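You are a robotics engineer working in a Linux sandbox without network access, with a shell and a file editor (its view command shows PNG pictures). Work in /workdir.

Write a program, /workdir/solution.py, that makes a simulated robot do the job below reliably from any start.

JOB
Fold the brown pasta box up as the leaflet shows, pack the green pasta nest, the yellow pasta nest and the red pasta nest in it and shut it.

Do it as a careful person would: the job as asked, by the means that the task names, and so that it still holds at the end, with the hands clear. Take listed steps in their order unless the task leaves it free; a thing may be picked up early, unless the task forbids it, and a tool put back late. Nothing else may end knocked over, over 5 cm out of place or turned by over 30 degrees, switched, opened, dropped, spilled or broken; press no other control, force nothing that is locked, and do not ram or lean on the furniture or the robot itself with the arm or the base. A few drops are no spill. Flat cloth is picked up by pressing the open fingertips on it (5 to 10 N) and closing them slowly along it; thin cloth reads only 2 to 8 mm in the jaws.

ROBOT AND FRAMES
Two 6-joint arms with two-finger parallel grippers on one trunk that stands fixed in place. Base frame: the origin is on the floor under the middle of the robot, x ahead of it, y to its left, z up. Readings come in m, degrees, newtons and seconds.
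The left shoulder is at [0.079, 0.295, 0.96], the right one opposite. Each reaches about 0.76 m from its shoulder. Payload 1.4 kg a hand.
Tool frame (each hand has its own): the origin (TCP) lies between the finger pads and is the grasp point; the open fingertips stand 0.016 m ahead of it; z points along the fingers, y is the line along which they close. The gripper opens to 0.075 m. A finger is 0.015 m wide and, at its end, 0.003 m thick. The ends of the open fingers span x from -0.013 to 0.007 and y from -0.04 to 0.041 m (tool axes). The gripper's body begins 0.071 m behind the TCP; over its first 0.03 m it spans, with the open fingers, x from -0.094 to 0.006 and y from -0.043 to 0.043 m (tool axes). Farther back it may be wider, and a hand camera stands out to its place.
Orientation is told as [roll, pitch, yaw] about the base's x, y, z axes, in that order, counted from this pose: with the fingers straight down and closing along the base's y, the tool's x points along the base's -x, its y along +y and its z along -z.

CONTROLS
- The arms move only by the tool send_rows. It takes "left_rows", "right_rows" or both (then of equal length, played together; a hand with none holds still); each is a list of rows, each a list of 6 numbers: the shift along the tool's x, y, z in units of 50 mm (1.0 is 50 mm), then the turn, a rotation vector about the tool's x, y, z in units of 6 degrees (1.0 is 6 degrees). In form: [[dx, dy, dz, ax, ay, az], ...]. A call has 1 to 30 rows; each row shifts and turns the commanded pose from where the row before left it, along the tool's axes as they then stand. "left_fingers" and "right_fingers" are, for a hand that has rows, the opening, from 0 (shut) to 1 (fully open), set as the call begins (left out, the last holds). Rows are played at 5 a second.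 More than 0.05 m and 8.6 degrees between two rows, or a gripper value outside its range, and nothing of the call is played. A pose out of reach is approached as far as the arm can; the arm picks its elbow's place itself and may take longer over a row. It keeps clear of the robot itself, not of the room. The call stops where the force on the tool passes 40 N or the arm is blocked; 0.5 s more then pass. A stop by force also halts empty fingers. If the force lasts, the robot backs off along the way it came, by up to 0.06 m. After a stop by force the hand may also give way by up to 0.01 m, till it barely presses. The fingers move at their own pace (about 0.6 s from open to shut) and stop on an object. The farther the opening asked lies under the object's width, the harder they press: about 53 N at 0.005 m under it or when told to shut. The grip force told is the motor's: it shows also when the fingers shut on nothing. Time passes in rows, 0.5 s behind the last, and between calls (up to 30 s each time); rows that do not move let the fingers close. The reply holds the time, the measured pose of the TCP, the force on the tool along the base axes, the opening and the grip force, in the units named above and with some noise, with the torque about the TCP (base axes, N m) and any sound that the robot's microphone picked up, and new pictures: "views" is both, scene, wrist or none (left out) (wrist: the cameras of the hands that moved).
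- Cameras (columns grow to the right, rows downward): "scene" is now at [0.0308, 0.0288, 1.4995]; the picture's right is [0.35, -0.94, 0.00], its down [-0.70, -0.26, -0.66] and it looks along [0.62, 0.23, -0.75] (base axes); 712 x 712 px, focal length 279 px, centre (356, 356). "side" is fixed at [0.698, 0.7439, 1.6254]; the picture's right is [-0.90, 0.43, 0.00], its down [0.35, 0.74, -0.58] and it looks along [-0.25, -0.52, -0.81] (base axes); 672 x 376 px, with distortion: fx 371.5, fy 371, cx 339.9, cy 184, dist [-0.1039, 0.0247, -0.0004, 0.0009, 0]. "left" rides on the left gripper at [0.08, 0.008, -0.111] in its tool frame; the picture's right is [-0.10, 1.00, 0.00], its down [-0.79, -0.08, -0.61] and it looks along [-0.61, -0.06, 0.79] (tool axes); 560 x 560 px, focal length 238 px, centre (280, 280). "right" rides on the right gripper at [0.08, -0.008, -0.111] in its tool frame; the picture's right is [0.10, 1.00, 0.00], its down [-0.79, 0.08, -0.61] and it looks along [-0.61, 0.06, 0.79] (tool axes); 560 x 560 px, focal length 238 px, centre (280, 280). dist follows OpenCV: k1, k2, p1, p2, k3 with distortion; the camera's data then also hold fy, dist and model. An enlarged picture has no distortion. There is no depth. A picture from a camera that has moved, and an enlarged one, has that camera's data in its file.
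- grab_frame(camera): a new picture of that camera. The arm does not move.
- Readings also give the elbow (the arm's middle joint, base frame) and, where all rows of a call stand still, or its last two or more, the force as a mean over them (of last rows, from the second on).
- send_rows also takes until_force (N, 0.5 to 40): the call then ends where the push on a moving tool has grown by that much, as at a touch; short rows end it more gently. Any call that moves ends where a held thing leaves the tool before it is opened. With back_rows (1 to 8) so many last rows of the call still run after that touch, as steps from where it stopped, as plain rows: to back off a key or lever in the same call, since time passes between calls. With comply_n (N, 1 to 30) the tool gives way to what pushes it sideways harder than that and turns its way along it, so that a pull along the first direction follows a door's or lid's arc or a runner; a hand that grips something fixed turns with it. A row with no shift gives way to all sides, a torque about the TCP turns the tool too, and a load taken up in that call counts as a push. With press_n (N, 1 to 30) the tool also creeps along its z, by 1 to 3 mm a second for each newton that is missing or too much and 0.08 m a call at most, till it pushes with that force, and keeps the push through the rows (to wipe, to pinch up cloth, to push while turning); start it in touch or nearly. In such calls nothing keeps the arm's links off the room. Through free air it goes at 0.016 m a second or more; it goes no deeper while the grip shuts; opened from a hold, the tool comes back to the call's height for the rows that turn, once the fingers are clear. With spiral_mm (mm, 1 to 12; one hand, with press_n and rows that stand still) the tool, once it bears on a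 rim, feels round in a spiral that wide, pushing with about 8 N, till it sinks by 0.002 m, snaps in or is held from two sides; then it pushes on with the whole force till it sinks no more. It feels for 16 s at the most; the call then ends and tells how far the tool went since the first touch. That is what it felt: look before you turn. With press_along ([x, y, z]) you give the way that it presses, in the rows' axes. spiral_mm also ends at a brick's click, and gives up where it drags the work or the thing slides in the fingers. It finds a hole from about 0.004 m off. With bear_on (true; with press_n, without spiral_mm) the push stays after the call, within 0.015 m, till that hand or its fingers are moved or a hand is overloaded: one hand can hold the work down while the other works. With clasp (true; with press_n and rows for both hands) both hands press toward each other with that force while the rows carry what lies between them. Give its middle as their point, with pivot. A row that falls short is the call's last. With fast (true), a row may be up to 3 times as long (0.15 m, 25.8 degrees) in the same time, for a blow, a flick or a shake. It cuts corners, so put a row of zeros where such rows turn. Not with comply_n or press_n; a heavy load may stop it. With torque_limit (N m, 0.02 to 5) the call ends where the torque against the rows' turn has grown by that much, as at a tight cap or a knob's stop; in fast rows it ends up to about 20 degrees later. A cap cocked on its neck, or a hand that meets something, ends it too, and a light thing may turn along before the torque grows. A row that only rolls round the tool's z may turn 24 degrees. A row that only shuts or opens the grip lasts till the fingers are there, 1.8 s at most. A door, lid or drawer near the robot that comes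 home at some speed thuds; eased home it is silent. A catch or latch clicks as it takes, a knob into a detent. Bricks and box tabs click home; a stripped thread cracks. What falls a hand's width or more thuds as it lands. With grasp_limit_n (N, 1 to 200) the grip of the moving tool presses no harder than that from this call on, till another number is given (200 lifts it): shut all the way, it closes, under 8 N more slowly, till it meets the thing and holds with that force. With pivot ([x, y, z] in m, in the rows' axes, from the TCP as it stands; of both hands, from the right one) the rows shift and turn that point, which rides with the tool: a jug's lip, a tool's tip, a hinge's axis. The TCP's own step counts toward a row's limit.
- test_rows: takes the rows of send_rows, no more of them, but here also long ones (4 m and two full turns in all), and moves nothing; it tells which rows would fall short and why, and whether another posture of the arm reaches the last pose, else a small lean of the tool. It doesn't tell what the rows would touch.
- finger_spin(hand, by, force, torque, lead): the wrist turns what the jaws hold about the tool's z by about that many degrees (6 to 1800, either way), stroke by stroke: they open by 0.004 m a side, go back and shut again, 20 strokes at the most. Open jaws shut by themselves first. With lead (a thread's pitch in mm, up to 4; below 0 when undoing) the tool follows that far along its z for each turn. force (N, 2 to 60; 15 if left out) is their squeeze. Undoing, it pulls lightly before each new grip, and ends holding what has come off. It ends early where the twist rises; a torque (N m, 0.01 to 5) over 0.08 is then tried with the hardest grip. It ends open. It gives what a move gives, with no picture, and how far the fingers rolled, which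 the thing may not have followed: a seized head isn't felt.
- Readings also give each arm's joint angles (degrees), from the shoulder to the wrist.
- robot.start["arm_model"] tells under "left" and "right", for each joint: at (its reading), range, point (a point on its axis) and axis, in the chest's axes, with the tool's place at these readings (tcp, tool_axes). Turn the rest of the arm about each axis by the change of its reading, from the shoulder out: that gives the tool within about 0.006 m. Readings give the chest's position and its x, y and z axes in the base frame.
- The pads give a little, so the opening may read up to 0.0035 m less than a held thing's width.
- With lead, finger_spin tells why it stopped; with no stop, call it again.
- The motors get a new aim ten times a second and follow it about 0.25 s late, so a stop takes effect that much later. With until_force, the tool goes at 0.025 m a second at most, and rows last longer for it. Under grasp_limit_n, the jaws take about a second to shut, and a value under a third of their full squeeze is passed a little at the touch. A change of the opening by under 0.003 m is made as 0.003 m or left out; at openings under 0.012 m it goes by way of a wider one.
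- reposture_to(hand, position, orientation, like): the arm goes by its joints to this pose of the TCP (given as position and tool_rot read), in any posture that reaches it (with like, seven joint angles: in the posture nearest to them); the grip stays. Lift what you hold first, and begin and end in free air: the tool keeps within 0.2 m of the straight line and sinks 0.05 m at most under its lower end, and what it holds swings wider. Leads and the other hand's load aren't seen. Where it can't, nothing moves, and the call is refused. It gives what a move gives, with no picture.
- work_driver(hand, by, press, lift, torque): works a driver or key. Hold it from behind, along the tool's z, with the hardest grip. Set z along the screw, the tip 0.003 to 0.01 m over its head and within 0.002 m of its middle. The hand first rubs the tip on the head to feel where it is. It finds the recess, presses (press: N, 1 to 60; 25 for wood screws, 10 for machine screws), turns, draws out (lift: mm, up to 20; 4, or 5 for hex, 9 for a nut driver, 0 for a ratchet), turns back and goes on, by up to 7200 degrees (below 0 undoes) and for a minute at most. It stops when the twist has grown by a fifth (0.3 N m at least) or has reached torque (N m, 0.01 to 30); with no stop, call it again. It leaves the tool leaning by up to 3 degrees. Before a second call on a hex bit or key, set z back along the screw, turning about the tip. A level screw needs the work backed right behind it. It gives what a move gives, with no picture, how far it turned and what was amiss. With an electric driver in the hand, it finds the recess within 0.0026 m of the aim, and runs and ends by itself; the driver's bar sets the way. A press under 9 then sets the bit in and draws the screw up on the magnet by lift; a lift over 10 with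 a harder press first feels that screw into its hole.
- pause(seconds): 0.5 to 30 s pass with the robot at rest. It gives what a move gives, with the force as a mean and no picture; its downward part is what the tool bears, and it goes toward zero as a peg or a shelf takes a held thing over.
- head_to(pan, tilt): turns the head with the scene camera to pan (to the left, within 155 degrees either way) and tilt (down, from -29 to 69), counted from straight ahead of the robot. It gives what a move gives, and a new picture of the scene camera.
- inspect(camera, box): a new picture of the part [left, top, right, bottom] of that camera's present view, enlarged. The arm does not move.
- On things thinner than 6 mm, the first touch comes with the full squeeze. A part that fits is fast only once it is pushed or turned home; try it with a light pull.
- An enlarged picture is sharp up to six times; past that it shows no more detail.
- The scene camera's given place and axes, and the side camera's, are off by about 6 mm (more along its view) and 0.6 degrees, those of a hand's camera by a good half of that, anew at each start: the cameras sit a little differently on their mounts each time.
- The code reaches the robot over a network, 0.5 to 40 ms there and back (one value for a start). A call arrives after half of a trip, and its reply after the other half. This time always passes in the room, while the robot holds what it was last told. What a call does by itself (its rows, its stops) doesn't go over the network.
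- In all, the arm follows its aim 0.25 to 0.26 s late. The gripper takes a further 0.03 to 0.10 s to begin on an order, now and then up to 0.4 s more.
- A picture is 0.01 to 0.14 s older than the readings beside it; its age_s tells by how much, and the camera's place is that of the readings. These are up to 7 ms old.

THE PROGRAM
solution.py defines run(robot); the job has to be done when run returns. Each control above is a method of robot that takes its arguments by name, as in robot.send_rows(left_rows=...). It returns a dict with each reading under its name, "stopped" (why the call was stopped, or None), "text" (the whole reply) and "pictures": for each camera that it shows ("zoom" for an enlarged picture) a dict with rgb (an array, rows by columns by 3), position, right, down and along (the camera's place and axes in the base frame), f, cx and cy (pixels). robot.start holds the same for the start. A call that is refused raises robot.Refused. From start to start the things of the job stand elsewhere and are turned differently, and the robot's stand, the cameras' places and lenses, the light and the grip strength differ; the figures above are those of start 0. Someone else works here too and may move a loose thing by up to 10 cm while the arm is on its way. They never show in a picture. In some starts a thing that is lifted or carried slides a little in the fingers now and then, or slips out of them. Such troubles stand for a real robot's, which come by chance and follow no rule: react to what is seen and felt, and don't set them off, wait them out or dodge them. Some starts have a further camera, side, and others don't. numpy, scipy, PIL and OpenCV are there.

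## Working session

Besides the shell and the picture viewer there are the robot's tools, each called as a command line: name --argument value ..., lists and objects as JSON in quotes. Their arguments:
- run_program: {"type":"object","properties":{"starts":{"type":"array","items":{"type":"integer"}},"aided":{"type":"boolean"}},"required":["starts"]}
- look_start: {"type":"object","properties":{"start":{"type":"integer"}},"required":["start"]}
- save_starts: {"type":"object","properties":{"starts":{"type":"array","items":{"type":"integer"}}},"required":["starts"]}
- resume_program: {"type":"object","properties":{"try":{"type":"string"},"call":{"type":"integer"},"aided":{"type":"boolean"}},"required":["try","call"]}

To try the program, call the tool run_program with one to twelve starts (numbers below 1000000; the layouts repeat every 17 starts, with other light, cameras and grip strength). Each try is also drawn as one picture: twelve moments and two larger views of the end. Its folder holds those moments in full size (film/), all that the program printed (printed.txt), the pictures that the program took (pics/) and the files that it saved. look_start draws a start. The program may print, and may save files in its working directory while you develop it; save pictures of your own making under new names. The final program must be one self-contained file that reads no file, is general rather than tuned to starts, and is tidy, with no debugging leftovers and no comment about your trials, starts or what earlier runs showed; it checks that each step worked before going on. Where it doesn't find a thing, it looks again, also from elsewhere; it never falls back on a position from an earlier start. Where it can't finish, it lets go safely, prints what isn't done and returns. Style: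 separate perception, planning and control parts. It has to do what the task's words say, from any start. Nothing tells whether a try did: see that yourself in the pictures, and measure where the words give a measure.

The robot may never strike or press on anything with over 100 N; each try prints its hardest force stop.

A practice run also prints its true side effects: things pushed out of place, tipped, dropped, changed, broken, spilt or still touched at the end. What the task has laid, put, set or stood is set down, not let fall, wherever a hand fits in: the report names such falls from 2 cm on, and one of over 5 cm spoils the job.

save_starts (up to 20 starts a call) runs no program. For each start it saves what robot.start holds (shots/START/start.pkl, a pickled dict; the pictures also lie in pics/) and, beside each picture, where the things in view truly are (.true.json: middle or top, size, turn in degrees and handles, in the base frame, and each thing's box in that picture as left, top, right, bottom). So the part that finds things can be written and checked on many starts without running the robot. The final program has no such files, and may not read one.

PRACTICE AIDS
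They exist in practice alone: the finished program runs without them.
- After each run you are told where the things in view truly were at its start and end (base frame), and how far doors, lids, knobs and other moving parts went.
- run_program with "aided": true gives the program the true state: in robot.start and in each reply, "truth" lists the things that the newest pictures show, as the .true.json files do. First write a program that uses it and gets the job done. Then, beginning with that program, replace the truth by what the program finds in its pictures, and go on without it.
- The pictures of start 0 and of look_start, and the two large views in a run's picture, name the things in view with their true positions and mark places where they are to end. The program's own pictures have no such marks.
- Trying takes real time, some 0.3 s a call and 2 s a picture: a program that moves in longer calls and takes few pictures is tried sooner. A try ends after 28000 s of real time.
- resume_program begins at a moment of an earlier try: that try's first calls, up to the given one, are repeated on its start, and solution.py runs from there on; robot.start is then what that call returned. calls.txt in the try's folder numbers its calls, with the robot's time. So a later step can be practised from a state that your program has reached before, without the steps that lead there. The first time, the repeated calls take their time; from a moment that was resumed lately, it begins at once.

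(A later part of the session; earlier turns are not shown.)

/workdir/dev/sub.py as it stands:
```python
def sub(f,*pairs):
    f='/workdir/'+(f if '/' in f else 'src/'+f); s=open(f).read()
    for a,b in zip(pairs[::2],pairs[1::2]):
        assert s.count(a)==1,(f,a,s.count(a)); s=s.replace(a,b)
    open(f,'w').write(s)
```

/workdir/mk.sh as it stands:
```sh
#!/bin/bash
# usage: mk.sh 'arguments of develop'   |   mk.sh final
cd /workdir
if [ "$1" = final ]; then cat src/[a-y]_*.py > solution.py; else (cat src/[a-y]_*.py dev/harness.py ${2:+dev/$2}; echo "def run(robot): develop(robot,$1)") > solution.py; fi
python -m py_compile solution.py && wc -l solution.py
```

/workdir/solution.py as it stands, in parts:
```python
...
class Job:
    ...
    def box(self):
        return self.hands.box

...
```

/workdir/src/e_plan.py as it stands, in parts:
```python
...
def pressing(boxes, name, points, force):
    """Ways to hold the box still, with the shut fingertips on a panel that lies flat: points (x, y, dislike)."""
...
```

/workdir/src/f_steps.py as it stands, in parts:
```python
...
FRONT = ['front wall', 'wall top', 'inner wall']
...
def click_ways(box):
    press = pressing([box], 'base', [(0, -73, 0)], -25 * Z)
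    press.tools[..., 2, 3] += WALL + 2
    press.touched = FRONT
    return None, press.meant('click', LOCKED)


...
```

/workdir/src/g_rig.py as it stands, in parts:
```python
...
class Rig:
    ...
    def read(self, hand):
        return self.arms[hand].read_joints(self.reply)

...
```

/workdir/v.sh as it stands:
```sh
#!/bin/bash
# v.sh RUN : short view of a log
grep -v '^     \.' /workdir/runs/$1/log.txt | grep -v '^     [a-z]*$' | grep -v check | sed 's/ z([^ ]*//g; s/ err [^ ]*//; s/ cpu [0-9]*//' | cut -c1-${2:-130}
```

```bash
cd /workdir && python - <<'E'
exec(open('dev/sub.py').read())
sub('f_steps.py',"pressing([box], 'base', [(0, -73, 0)], -25 * Z)","pressing([box], 'base', [(x, -73, abs(x) / 100) for x in (-35, 0, 35)], -23 * Z)",
"    press.touched = FRONT\n","    press.touched, press.dislike = FRONT, 3 * press.dislike + np.abs(press.tools[:, 0, :3, 1] @ box.frame[:3, 1])\n")
E
for n in 0 3 9 14 2 13; do grep 'PLAN' /tmp/dry$n.txt | sed 's/ z([^ ]*//g; s/  PLAN //' | tr '\n' '|' | cut -c1-420; echo; done; ./mk.sh 'truth=True'
```

```text
hold:l0.4 nudge:r0.5 push:r0.0 set:r0.0|hold:r0.2 nudge:l0.0 push:l0.2 set:l0.1|hold:l0.0 push:r0.1 set:r0.1|lug:l0.0 389,181 46|hold:r0.5 push:l0.4 set:l0.1|lug:l0.0 429,181 46|hold:r0.4 push:l0.5 set:l0.2|hold:r0.3 push:l0.1 set:l0.4|lug:l0.0 349,221 46|hold:r1.4 nudge:l0.4 push:l0.3|hold:l0.4 hoist:r0.5|hold:l0.0 roll:r0.4|click:l0.0|

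slide:l0.0 425,171 0|hold:r2.0 nudge:l0.3 push:l0.2 set:l0.1|hold:r0.9 nudge:l0.0 push:l0.4 set:l0.1|hold:l0.0 push:r0.5 set:r0.2|hold:l0.0 push:r1.8 set:r0.3|hold:r0.2 push:l0.1 set:l0.1|hold:r0.2 push:l0.1 set:l0.1|hold:l1.9 nudge:r0.5 push:r0.0|lug:l0.0 425,131 0|hold:l0.3 hoist:r1.2|hold:l0.0 roll:r0.2|click:l0.0|

hold:l0.3 nudge:r0.0 push:r0.0 set:r0.0|hold:r0.2 nudge:l0.0 push:l0.1 set:l0.0|hold:l0.1 push:r0.1 set:r0.0|lug:l0.0 358,72 45|hold:r0.3 push:l0.3 set:l0.1|lug:l0.0 398,72 45|hold:r0.3 push:l0.8 set:l1.2|hold:r0.2 push:l0.1 set:l0.6|hold:l1.7 nudge:r0.1 push:r0.2|hold:l0.5 hoist:r0.1|hold:l0.0 roll:r0.2|click:l0.0|

slide:l0.0 336,179 46|hold:l0.3 nudge:r0.2 push:r0.5 set:r0.2|hold:r0.2 nudge:l0.0 push:l0.0 set:l0.0|hold:l0.1 push:r0.1 set:r0.0|hold:r0.3 push:l0.1 set:l0.0|lug:l0.0 416,219 46|hold:r0.4 push:l1.2 set:l0.1|hold:r0.3 push:l1.0 set:l0.4|lug:l0.0 336,219 46|hold:r1.2 nudge:l0.4 push:l0.2|hold:l0.4 hoist:r0.5|hold:l0.0 roll:r0.4|click:l0.0|

hold:l0.4 nudge:r0.6 push:r0.8 set:r0.4|hold:r0.3 nudge:l0.0 push:l0.0 set:l0.0|hold:l0.1 push:r0.1 set:r0.0|hold:r0.3 push:l0.1 set:l0.0|lug:l0.0 398,140 44|hold:r0.3 push:l0.8 set:l0.3|hold:r0.2 push:l0.1 set:l0.6|lug:l0.0 358,140 44|hold:l1.4 nudge:r0.6 push:r0.3|hold:l0.7 hoist:r0.1|hold:l0.0 roll:r0.2|click:l0.0|

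hold:l0.3 nudge:r0.3 push:r0.0 set:r0.0|hold:r0.2 nudge:l0.0 push:l0.1 set:l0.0|hold:l0.0 push:r0.1 set:r0.1|hold:r0.6 push:l0.2 set:l0.0|lug:l0.0 429,202 45|hold:r0.4 push:l0.6 set:l0.2|hold:r0.3 push:l0.1 set:l0.4|lug:l0.0 309,242 45|hold:r2.5 nudge:l0.4 push:l0.2|hold:l0.7 hoist:r0.5|hold:l0.0 roll:r0.4|click:l0.0|

2277 solution.py
```

run_program --starts '[0,3,9,14]' --aided true

```text
start 0: the program ran to its end; ended at 410 s after 163 calls; force stops 0; side effects: none; picture: runs/063_start0/film.png
truly, at the start (base frame, m): brown pasta box middle [0.428, 0.175, 0.751], turned 45.0 degrees; green pasta nest middle [0.567, -0.109, 0.771], turned -49.0 degrees; brown pasta box inside top [0.426, 0.176, 0.753], turned 45.0 degrees; yellow pasta nest middle [0.636, -0.05, 0.771], turned 1.0 degrees; red pasta nest middle [0.704, 0.008, 0.771], turned 51.0 degrees; brown pasta box back wall middle [0.356, 0.246, 0.751], turned to -0.0 degrees (shut 90.0, open 0.0); brown pasta box left back ear middle [0.275, 0.164, 0.751], turned to 0.0 degrees (shut 90.0, open 0.0); brown pasta box left side middle [0.346, 0.093, 0.751], turned to 0.0 degrees (shut 90.0, open 0.0); brown pasta box lid middle [0.289, 0.314, 0.751], turned to 0.0 degrees (shut 90.0, open 0.0); brown pasta box left lid wing middle [0.212, 0.241, 0.751], turned to 0.0 degrees (shut 90.0, open 0.0); brown pasta box right back ear middle [0.438, 0.327, 0.751], turned to 0.0 degrees (shut 90.0, open 0.0); brown pasta box left front ear middle [0.418, 0.021, 0.751], turned to -0.0 degrees (shut 90.0, open 0.0); brown pasta box right side middle [0.509, 0.257, 0.751], turned to 0.0 degrees (shut 90.0, open 0.0); brown pasta box right lid wing middle [0.361, 0.39, 0.751], turned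 to 0.0 degrees (shut 90.0, open 0.0); brown pasta box front wall middle [0.499, 0.104, 0.751], turned to -0.0 degrees (shut 90.0, open 0.0); brown pasta box lid flap middle [0.224, 0.378, 0.751], turned to 0.0 degrees (shut 90.0, open 0.0)
truly, at the end (base frame, m): brown pasta box middle [0.402, 0.145, 0.752], turned 31.0 degrees; green pasta nest middle [0.567, -0.109, 0.771], turned -49.0 degrees; brown pasta box inside top [0.401, 0.147, 0.753], turned 31.0 degrees; yellow pasta nest middle [0.636, -0.05, 0.771], turned 1.0 degrees; red pasta nest middle [0.704, 0.008, 0.771], turned 51.0 degrees; brown pasta box lid flap middle [0.256, 0.393, 0.752], turned to 0.0 degrees (shut 90.0, open 0.0); brown pasta box lid middle [0.302, 0.314, 0.751], turned to 0.0 degrees (shut 90.0, open 0.0); brown pasta box left lid wing middle [0.21, 0.263, 0.752], turned to 0.1 degrees (shut 90.0, open 0.0); brown pasta box right lid wing middle [0.391, 0.37, 0.752], turned to 0.0 degrees (shut 90.0, open 0.0); brown pasta box left back ear middle [0.304, 0.172, 0.781], turned to 91.2 degrees (shut 90.0, open 0.0); brown pasta box back wall middle [0.35, 0.232, 0.751], turned to -0.0 degrees (shut 90.0, open 0.0); brown pasta box right back ear middle [0.428, 0.245, 0.783], turned to 91.1 degrees (shut 90.0, open 0.0); box leaflet middle [0.534, 0.576, 0.883], turned -62.0 degrees
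truly, parts that move: brown pasta box back wall turns from 90 (shut) to 0 (open) degrees: -0 at the start, -0.1 to -0 on the way, -0 at the end; brown pasta box left back ear turns from 90 (shut) to 0 (open) degrees: 0 at the start, -1.2 to 157.9 on the way, 91.2 at the end; brown pasta box left side turns from 90 (shut) to 0 (open) degrees: 0 at the start, 0 to 134.9 on the way, 77.7 at the end; brown pasta box lid turns from 90 (shut) to 0 (open) degrees: 0 at the start, 0 to 0.1 on the way, 0 at the end; brown pasta box left lid wing turns from 90 (shut) to 0 (open) degrees: 0 at the start, 0 to 0.1 on the way, 0.1 at the end; brown pasta box right back ear turns from 90 (shut) to 0 (open) degrees: 0 at the start, -3.2 to 157.6 on the way, 91.1 at the end; brown pasta box left front ear turns from 90 (shut) to 0 (open) degrees: -0 at the start, -1.2 to 135 on the way, 77.1 at the end; brown pasta box right side turns from 90 (shut) to 0 (open) degrees: 0 at the start, 0 to 136.1 on the way, 70.7 at the end

start 3: the program ran to its end; ended at 803 s after 331 calls; force stops 0; side effects: none; picture: runs/063_start3/film.png
truly, at the start (base frame, m): brown pasta box middle [0.476, 0.171, 0.751], turned 0.0 degrees; green pasta nest middle [0.352, -0.139, 0.771], turned -95.0 degrees; brown pasta box inside top [0.476, 0.173, 0.753], turned 0.0 degrees; yellow pasta nest middle [0.442, -0.148, 0.771], turned -45.0 degrees; red pasta nest middle [0.531, -0.156, 0.771], turned 5.0 degrees; brown pasta box left side middle [0.36, 0.171, 0.751], turned to 0.0 degrees (shut 90.0, open 0.0); brown pasta box left back ear middle [0.361, 0.271, 0.751], turned to 0.0 degrees (shut 90.0, open 0.0); brown pasta box left front ear middle [0.36, 0.069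, 0.751], turned to -0.0 degrees (shut 90.0, open 0.0); brown pasta box back wall middle [0.476, 0.272, 0.751], turned to -0.0 degrees (shut 90.0, open 0.0); brown pasta box front wall middle [0.476, 0.07, 0.751], turned to -0.0 degrees (shut 90.0, open 0.0); brown pasta box wall top middle [0.476, 0.043, 0.751], turned to -0.0 degrees (shut 90.0, open 0.0); brown pasta box left lid wing middle [0.371, 0.371, 0.751], turned to 0.0 degrees (shut 90.0, open 0.0); pasta board middle [0.442, -0.148, 0.754], turned -95.0 degrees; brown pasta box inner wall middle [0.476, 0.016, 0.751], turned to 0.0 degrees (shut 90.0, open 0.0); brown pasta box lid middle [0.476, 0.367, 0.751], turned to 0.0 degrees (shut 90.0, open 0.0); brown pasta box right side middle [0.592, 0.171, 0.751], turned to 0.0 degrees (shut 90.0, open 0.0)
truly, at the end (base frame, m): brown pasta box middle [0.46, 0.104, 0.751], turned 3.0 degrees; green pasta nest middle [0.352, -0.139, 0.771], turned -95.0 degrees; brown pasta box inside top [0.46, 0.106, 0.753], turned 3.0 degrees; yellow pasta nest middle [0.442, -0.148, 0.771], turned -45.0 degrees; red pasta nest middle [0.531, -0.156, 0.771], turned 5.0 degrees; brown pasta box left lid wing middle [0.344, 0.297, 0.762], turned to 0.1 degrees (shut 90.0, open 0.0); brown pasta box lid flap middle [0.444, 0.387, 0.779], turned to 26.8 degrees (shut 90.0, open 0.0); brown pasta box lid middle [0.449, 0.3, 0.762], turned to 2.6 degrees (shut 90.0, open 0.0)
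truly, parts that move: brown pasta box left side turns from 90 (shut) to 0 (open) degrees: 0 at the start, 0 to 129.1 on the way, 88.7 at the end; brown pasta box left back ear turns from 90 (shut) to 0 (open) degrees: 0 at the start, 0 to 160.7 on the way, 92.6 at the end; brown pasta box left front ear turns from 90 (shut) to 0 (open) degrees: -0 at the start, -0 to 135.5 on the way, 89.6 at the end; brown pasta box back wall turns from 90 (shut) to 0 (open) degrees: -0 at the start, -0.1 to 90.6 on the way, 3.3 at the end; brown pasta box front wall turns from 90 (shut) to 0 (open) degrees: -0 at the start, -0 to 92.8 on the way, 89.5 at the end; brown pasta box wall top turns from 90 (shut) to 0 (open) degrees: -0 at the start, -0 to 96.7 on the way, 80.6 at the end; brown pasta box left lid wing turns from 90 (shut) to 0 (open) degrees: 0 at the start, 0 to 0.1 on the way, 0.1 at the end; brown pasta box inner wall turns from 90 (shut) to 0 (open) degrees: 0 at the start, 0 to 109 on the way, 98.4 at the end

start 9: the program ran to its end; ended at 1183 s after 496 calls; force stops 0; side effects: none; picture: runs/063_start9/film.png
truly, at the start (base frame, m): brown pasta box middle [0.392, 0.069, 0.751], turned 45.0 degrees; green pasta nest middle [0.655, -0.325, 0.771], turned 47.0 degrees; brown pasta box inside top [0.391, 0.07, 0.753], turned 45.0 degrees; yellow pasta nest middle [0.589, -0.264, 0.771], turned 97.0 degrees; red pasta nest middle [0.523, -0.202, 0.771], turned 147.0 degrees; brown pasta box left back ear middle [0.24, 0.058, 0.751], turned to 0.0 degrees (shut 90.0, open 0.0); brown pasta box left side middle [0.31, -0.013, 0.751], turned to 0.0 degrees (shut 90.0, open 0.0); brown pasta box back wall middle [0.321, 0.14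, 0.751], turned to -0.0 degrees (shut 90.0, open 0.0); brown pasta box left lid wing middle [0.177, 0.135, 0.751], turned to 0.0 degrees (shut 90.0, open 0.0); brown pasta box lid middle [0.253, 0.208, 0.751], turned to 0.0 degrees (shut 90.0, open 0.0); brown pasta box left front ear middle [0.383, -0.085, 0.751], turned to -0.0 degrees (shut 90.0, open 0.0); brown pasta box front wall middle [0.464, -0.002, 0.751], turned to -0.0 degrees (shut 90.0, open 0.0); pasta board middle [0.589, -0.264, 0.754], turned 47.0 degrees; brown pasta box right back ear middle [0.403, 0.221, 0.751], turned to 0.0 degrees (shut 90.0, open 0.0); brown pasta box wall top middle [0.483, -0.022, 0.751], turned to -0.0 degrees (shut 90.0, open 0.0); brown pasta box lid flap middle [0.189, 0.272, 0.751], turned to 0.0 degrees (shut 90.0, open 0.0)
truly, at the end (base frame, m): brown pasta box middle [0.491, 0.038, 0.751], turned 33.0 degrees; green pasta nest middle [0.526, 0.046, 0.765], turned 69.0 degrees; brown pasta box inside top [0.49, 0.04, 0.753], turned 33.0 degrees; yellow pasta nest middle [0.474, 0.071, 0.765], turned 96.0 degrees; red pasta nest middle [0.523, -0.202, 0.771], turned 147.0 degrees; brown pasta box lid flap middle [0.382, 0.206, 0.913], turned to 50.1 degrees (shut 90.0, open 0.0); box leaflet middle [0.505, 0.453, 0.883], turned -38.0 degrees; brown pasta box lid middle [0.405, 0.171, 0.839], turned to 7.2 degrees (shut 90.0, open 0.0); brown pasta box left lid wing middle [0.34, 0.114, 0.853], turned to 94.2 degrees (shut 90.0, open 0.0)
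truly, parts that move: brown pasta box left back ear turns from 90 (shut) to 0 (open) degrees: 0 at the start, -0.6 to 159.7 on the way, 92.1 at the end; brown pasta box left side turns from 90 (shut) to 0 (open) degrees: 0 at the start, 0 to 134.5 on the way, 89.3 at the end; brown pasta box back wall turns from 90 (shut) to 0 (open) degrees: -0 at the start, -0.1 to 90.6 on the way, 43 at the end; brown pasta box left lid wing turns from 90 (shut) to 0 (open) degrees: 0 at the start, 0 to 162.9 on the way, 94.2 at the end; brown pasta box lid turns from 90 (shut) to 0 (open) degrees: 0 at the start, 0 to 24.3 on the way, 7.2 at the end; brown pasta box left front ear turns from 90 (shut) to 0 (open) degrees: -0 at the start, -0.7 to 135.6 on the way, 89.6 at the end; brown pasta box front wall turns from 90 (shut) to 0 (open) degrees: -0 at the start, -6.4 to 91.5 on the way, 89.5 at the end; brown pasta box right back ear turns from 90 (shut) to 0 (open) degrees: 0 at the start, -4.5 to 162.7 on the way, 95.5 at the end

start 14: the program ran to its end; ended at 654 s after 296 calls; force stops 0; side effects: none; picture: runs/063_start14/film.png
truly, at the start (base frame, m): brown pasta box middle [0.286, 0.175, 0.751], turned 45.0 degrees; green pasta nest middle [0.429, -0.101, 0.771], turned -59.0 degrees; brown pasta box inside top [0.285, 0.176, 0.753], turned 45.0 degrees; yellow pasta nest middle [0.506, -0.055, 0.771], turned -9.0 degrees; red pasta nest middle [0.583, -0.008, 0.771], turned 41.0 degrees; brown pasta box front wall middle [0.357, 0.104, 0.751], turned to -0.0 degrees (shut 90.0, open 0.0); brown pasta box wall top middle [0.377, 0.084, 0.751], turned to -0.0 degrees (shut 90.0, open 0.0); brown pasta box left side middle [0.204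, 0.093, 0.751], turned to 0.0 degrees (shut 90.0, open 0.0); brown pasta box back wall middle [0.215, 0.246, 0.751], turned to -0.0 degrees (shut 90.0, open 0.0); brown pasta box right side middle [0.368, 0.257, 0.751], turned to 0.0 degrees (shut 90.0, open 0.0); brown pasta box inner wall middle [0.396, 0.065, 0.751], turned to 0.0 degrees (shut 90.0, open 0.0); brown pasta box left front ear middle [0.277, 0.021, 0.751], turned to -0.0 degrees (shut 90.0, open 0.0); brown pasta box right front ear middle [0.44, 0.184, 0.751], turned to -0.0 degrees (shut 90.0, open 0.0); brown pasta box left back ear middle [0.134, 0.164, 0.751], turned to 0.0 degrees (shut 90.0, open 0.0); brown pasta box right back ear middle [0.297, 0.327, 0.751], turned to 0.0 degrees (shut 90.0, open 0.0); brown pasta box lid middle [0.147, 0.314, 0.751], turned to 0.0 degrees (shut 90.0, open 0.0)
truly, at the end (base frame, m): brown pasta box middle [0.318, 0.217, 0.752], turned 58.0 degrees; green pasta nest middle [0.429, -0.101, 0.771], turned -59.0 degrees; brown pasta box inside top [0.317, 0.218, 0.753], turned 58.0 degrees; yellow pasta nest middle [0.506, -0.055, 0.771], turned -9.0 degrees; red pasta nest middle [0.583, -0.008, 0.771], turned 41.0 degrees; brown pasta box right lid wing middle [0.203, 0.411, 0.752], turned to 0.1 degrees (shut 90.0, open 0.0); box leaflet middle [0.381, 0.572, 0.883], turned -40.0 degrees; brown pasta box right back ear middle [0.29, 0.314, 0.779], turned to 88.2 degrees (shut 90.0, open 0.0); brown pasta box lid middle [0.151, 0.32, 0.751], turned to 0.0 degrees (shut 90.0, open 0.0); brown pasta box lid flap middle [0.073, 0.367, 0.752], turned to 0.0 degrees (shut 90.0, open 0.0); brown pasta box back wall middle [0.232, 0.27, 0.751], turned to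 -0.0 degrees (shut 90.0, open 0.0); brown pasta box right side middle [0.367, 0.298, 0.775], turned to 82.8 degrees (shut 90.0, open 0.0); brown pasta box left back ear middle [0.222, 0.197, 0.779], turned to 93.3 degrees (shut 90.0, open 0.0); brown pasta box left lid wing middle [0.093, 0.232, 0.752], turned to 0.5 degrees (shut 90.0, open 0.0); brown pasta box right front ear middle [0.418, 0.233, 0.779], turned to 82.0 degrees (shut 90.0, open 0.0); brown pasta box inner wall middle [0.387, 0.175, 0.803], turned to 57.3 degrees (shut 90.0, open 0.0)
truly, parts that move: brown pasta box front wall turns from 90 (shut) to 0 (open) degrees: -0 at the start, -0 to 93.1 on the way, 52.9 at the end; brown pasta box wall top turns from 90 (shut) to 0 (open) degrees: -0 at the start, -0 to 101.4 on the way, 52.7 at the end; brown pasta box left side turns from 90 (shut) to 0 (open) degrees: 0 at the start, 0 to 135.4 on the way, 82.9 at the end; brown pasta box back wall turns from 90 (shut) to 0 (open) degrees: -0 at the start, -0.2 to 0.2 on the way, -0 at the end; brown pasta box right side turns from 90 (shut) to 0 (open) degrees: 0 at the start, 0 to 137.3 on the way, 82.8 at the end; brown pasta box inner wall turns from 90 (shut) to 0 (open) degrees: 0 at the start, 0 to 105.4 on the way, 57.3 at the end; brown pasta box left front ear turns from 90 (shut) to 0 (open) degrees: -0 at the start, -2.1 to 136.3 on the way, 82.1 at the end; brown pasta box right front ear turns from 90 (shut) to 0 (open) degrees: -0 at the start, -5.8 to 136.7 on the way, 82 at the end
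```

```bash
cd /workdir; ls runs | tail -8; wc -l src/*
```

```text
060_start3
060_start9
061_start0
062_start0
063_start0
063_start14
063_start3
063_start9
   125 src/a_math.py
   177 src/b_shapes.py
   146 src/c_arm.py
   266 src/d_vision.py
   125 src/d_w_table.py
    68 src/d_x_calib.py
    79 src/d_y_eyes.py
   409 src/e_plan.py
   218 src/f_steps.py
    78 src/g_rig.py
   243 src/h_hands.py
   217 src/i_job.py
  2151 total
```

```bash
cd /workdir; for s in 0 3; do echo ==== $s; ./v.sh 063_start$s 200 | tail -30; done
```

```text
==== 0
== 0 finding the blank t=0
  NESTS #40 yellow 637,-51,759 red 705,8,759 err -1,-0,0; green 570,-111,759 err 0,-1,0;
== 1 the left side t=67
  PLAN hold:l0.4 nudge:r0.4 push:r0.0 set:r0.0
  LOOK #62 t=136 q=0.37 @428,173,45 []: L=77 lf=-1 lb=-1
== 2 the right side t=136
  PLAN hold:r0.3 nudge:l0.0 push:l0.2 set:l0.1
  LOOK #83 t=187 q=0.33 @429,173,45 []: L=77 R=78 lf=-1 rf=-1 lb=-1 rb=-1
== 3 the left front ear t=187
  PLAN hold:l0.0 push:r0.1 set:r0.1
  LOOK #98 t=221 q=0.35 @429,173,45 []: L=74 R=78 lf=77 rf=-1 lb=-1 rb=-1
== 4 the right front ear t=221
  PLAN lug:l0.0 389,173 45
  LOOK #107 t=240 q=0.35 @400,175,44 []: L=78 R=78 lf=77 rf=-1 lb=-1 rb=-1
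  PLAN hold:r0.8 push:l0.3 set:l0.1
  LOOK #124 t=292 q=0.35 @400,176,44 []: L=77 R=75 lf=77 rf=77 lb=-1 rb=-1
== 5 the left back ear t=292
  PLAN hold:r0.3 push:l0.9 set:l0.2
  LOOK #139 t=337 q=0.35 @400,176,44 [lw=-3]: L=72 R=75 lf=77 rf=77 lb=91 rb=-1
== 6 the right back ear t=337
  PLAN hold:r0.3 push:l0.1 set:l0.4
  LOOK #154 t=373 q=0.35 @400,176,44 [lw=-3]: L=72 R=71 lf=77 rf=77 lb=91 rb=91
== 7 the front wall t=373
  PLAN lug:l0.0 400,136 29
  LOOK #163 t=410 q=0.36 @403,143,31 [lw=-3]: L=78 R=71 lf=77 rf=77 lb=91 rb=91
TROUBLE the arms cannot get at it
  withdraw
==== 3
  PLAN hold:r0.3 push:l0.3 set:l0.1
  LOOK #192 t=458 q=0.40 @457,177,0 [L=-3]: L=74 R=70 lf=78 rf=80 lb=93 rb=92
== 7 the front wall t=458
  PLAN lug:l0.0 457,137 0
  LOOK #201 t=487 q=0.40 @459,140,1 []: L=74 R=70 lf=78 rf=80 lb=93 rb=92
  PLAN hold:l1.5 nudge:r1.1 push:r0.1
  LOOK #217 t=529 q=0.38 @458,140,1 [L=-4 T=3]: L=74 R=70 lf=78 rf=80 lb=93 rb=92 T=46 I=2
  PLAN lug:l0.0 458,100 1
  LOOK #226 t=550 q=0.40 @460,105,2 []: L=74 R=70 lf=78 rf=80 lb=93 rb=92 T=45 I=2
  PLAN hold:l0.4 hoist:r1.0
  LOOK #240 t=588 q=0.41 @459,104,2 []: L=72 R=70 lf=78 rf=80 lb=93 rb=92 F=43 T=46 I=2
  PLAN lug:l0.0 459,104 2
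  LOOK #249 t=607 q=0.40 @462,104,3 []: L=74 R=70 lf=78 rf=80 lb=93 rb=92 F=41 T=46 I=2
  PLAN lug:l0.1 462,104 3
  LOOK #258 t=628 q=0.41 @460,102,4 [L=-3]: L=74 R=78 lf=78 rf=80 lb=93 rb=92 F=39 T=46 I=2
  PLAN hold:l0.0 roll:r0.2
  LOOK #284 t=673 q=0.38 @459,102,3 [T=13 I=-13]: L=88 R=88 lf=90 rf=90 lb=93 rb=92 F=90 T=76 I=102
  PLAN click:l0.1
   !! heard: click, click
  LOOK #290 t=688 q=0.35 @459,101,4 [T=9 I=-8]: L=89 R=89 lf=90 rf=90 lb=93 rb=92 F=90 T=81 I=98
== 8 the back wall t=688
  PLAN hold:r1.1 nudge:l0.0
  LOOK #310 t=734 q=0.40 @462,104,3 []: L=89 R=89 lf=90 rf=90 lb=93 rb=92 F=90 T=81 I=98 P=26
  PLAN hold:r0.8 push:l0.1
  LOOK #321 t=774 q=0.29 @461,104,3 []: L=89 R=89 lf=90 rf=90 lb=93 rb=92 F=90 T=81 I=98 B=38 D=6 P=27
  PLAN hold:r0.1 lay:l0.0
  LOOK #331 t=803 q=0.36 @462,104,3 []: L=89 R=89 lf=90 rf=90 lb=93 rb=92 F=90 T=81 I=98 B=3 D=3 P=27
== 9 the left wing t=803
TROUBLE the arms cannot get at it
  withdraw
```

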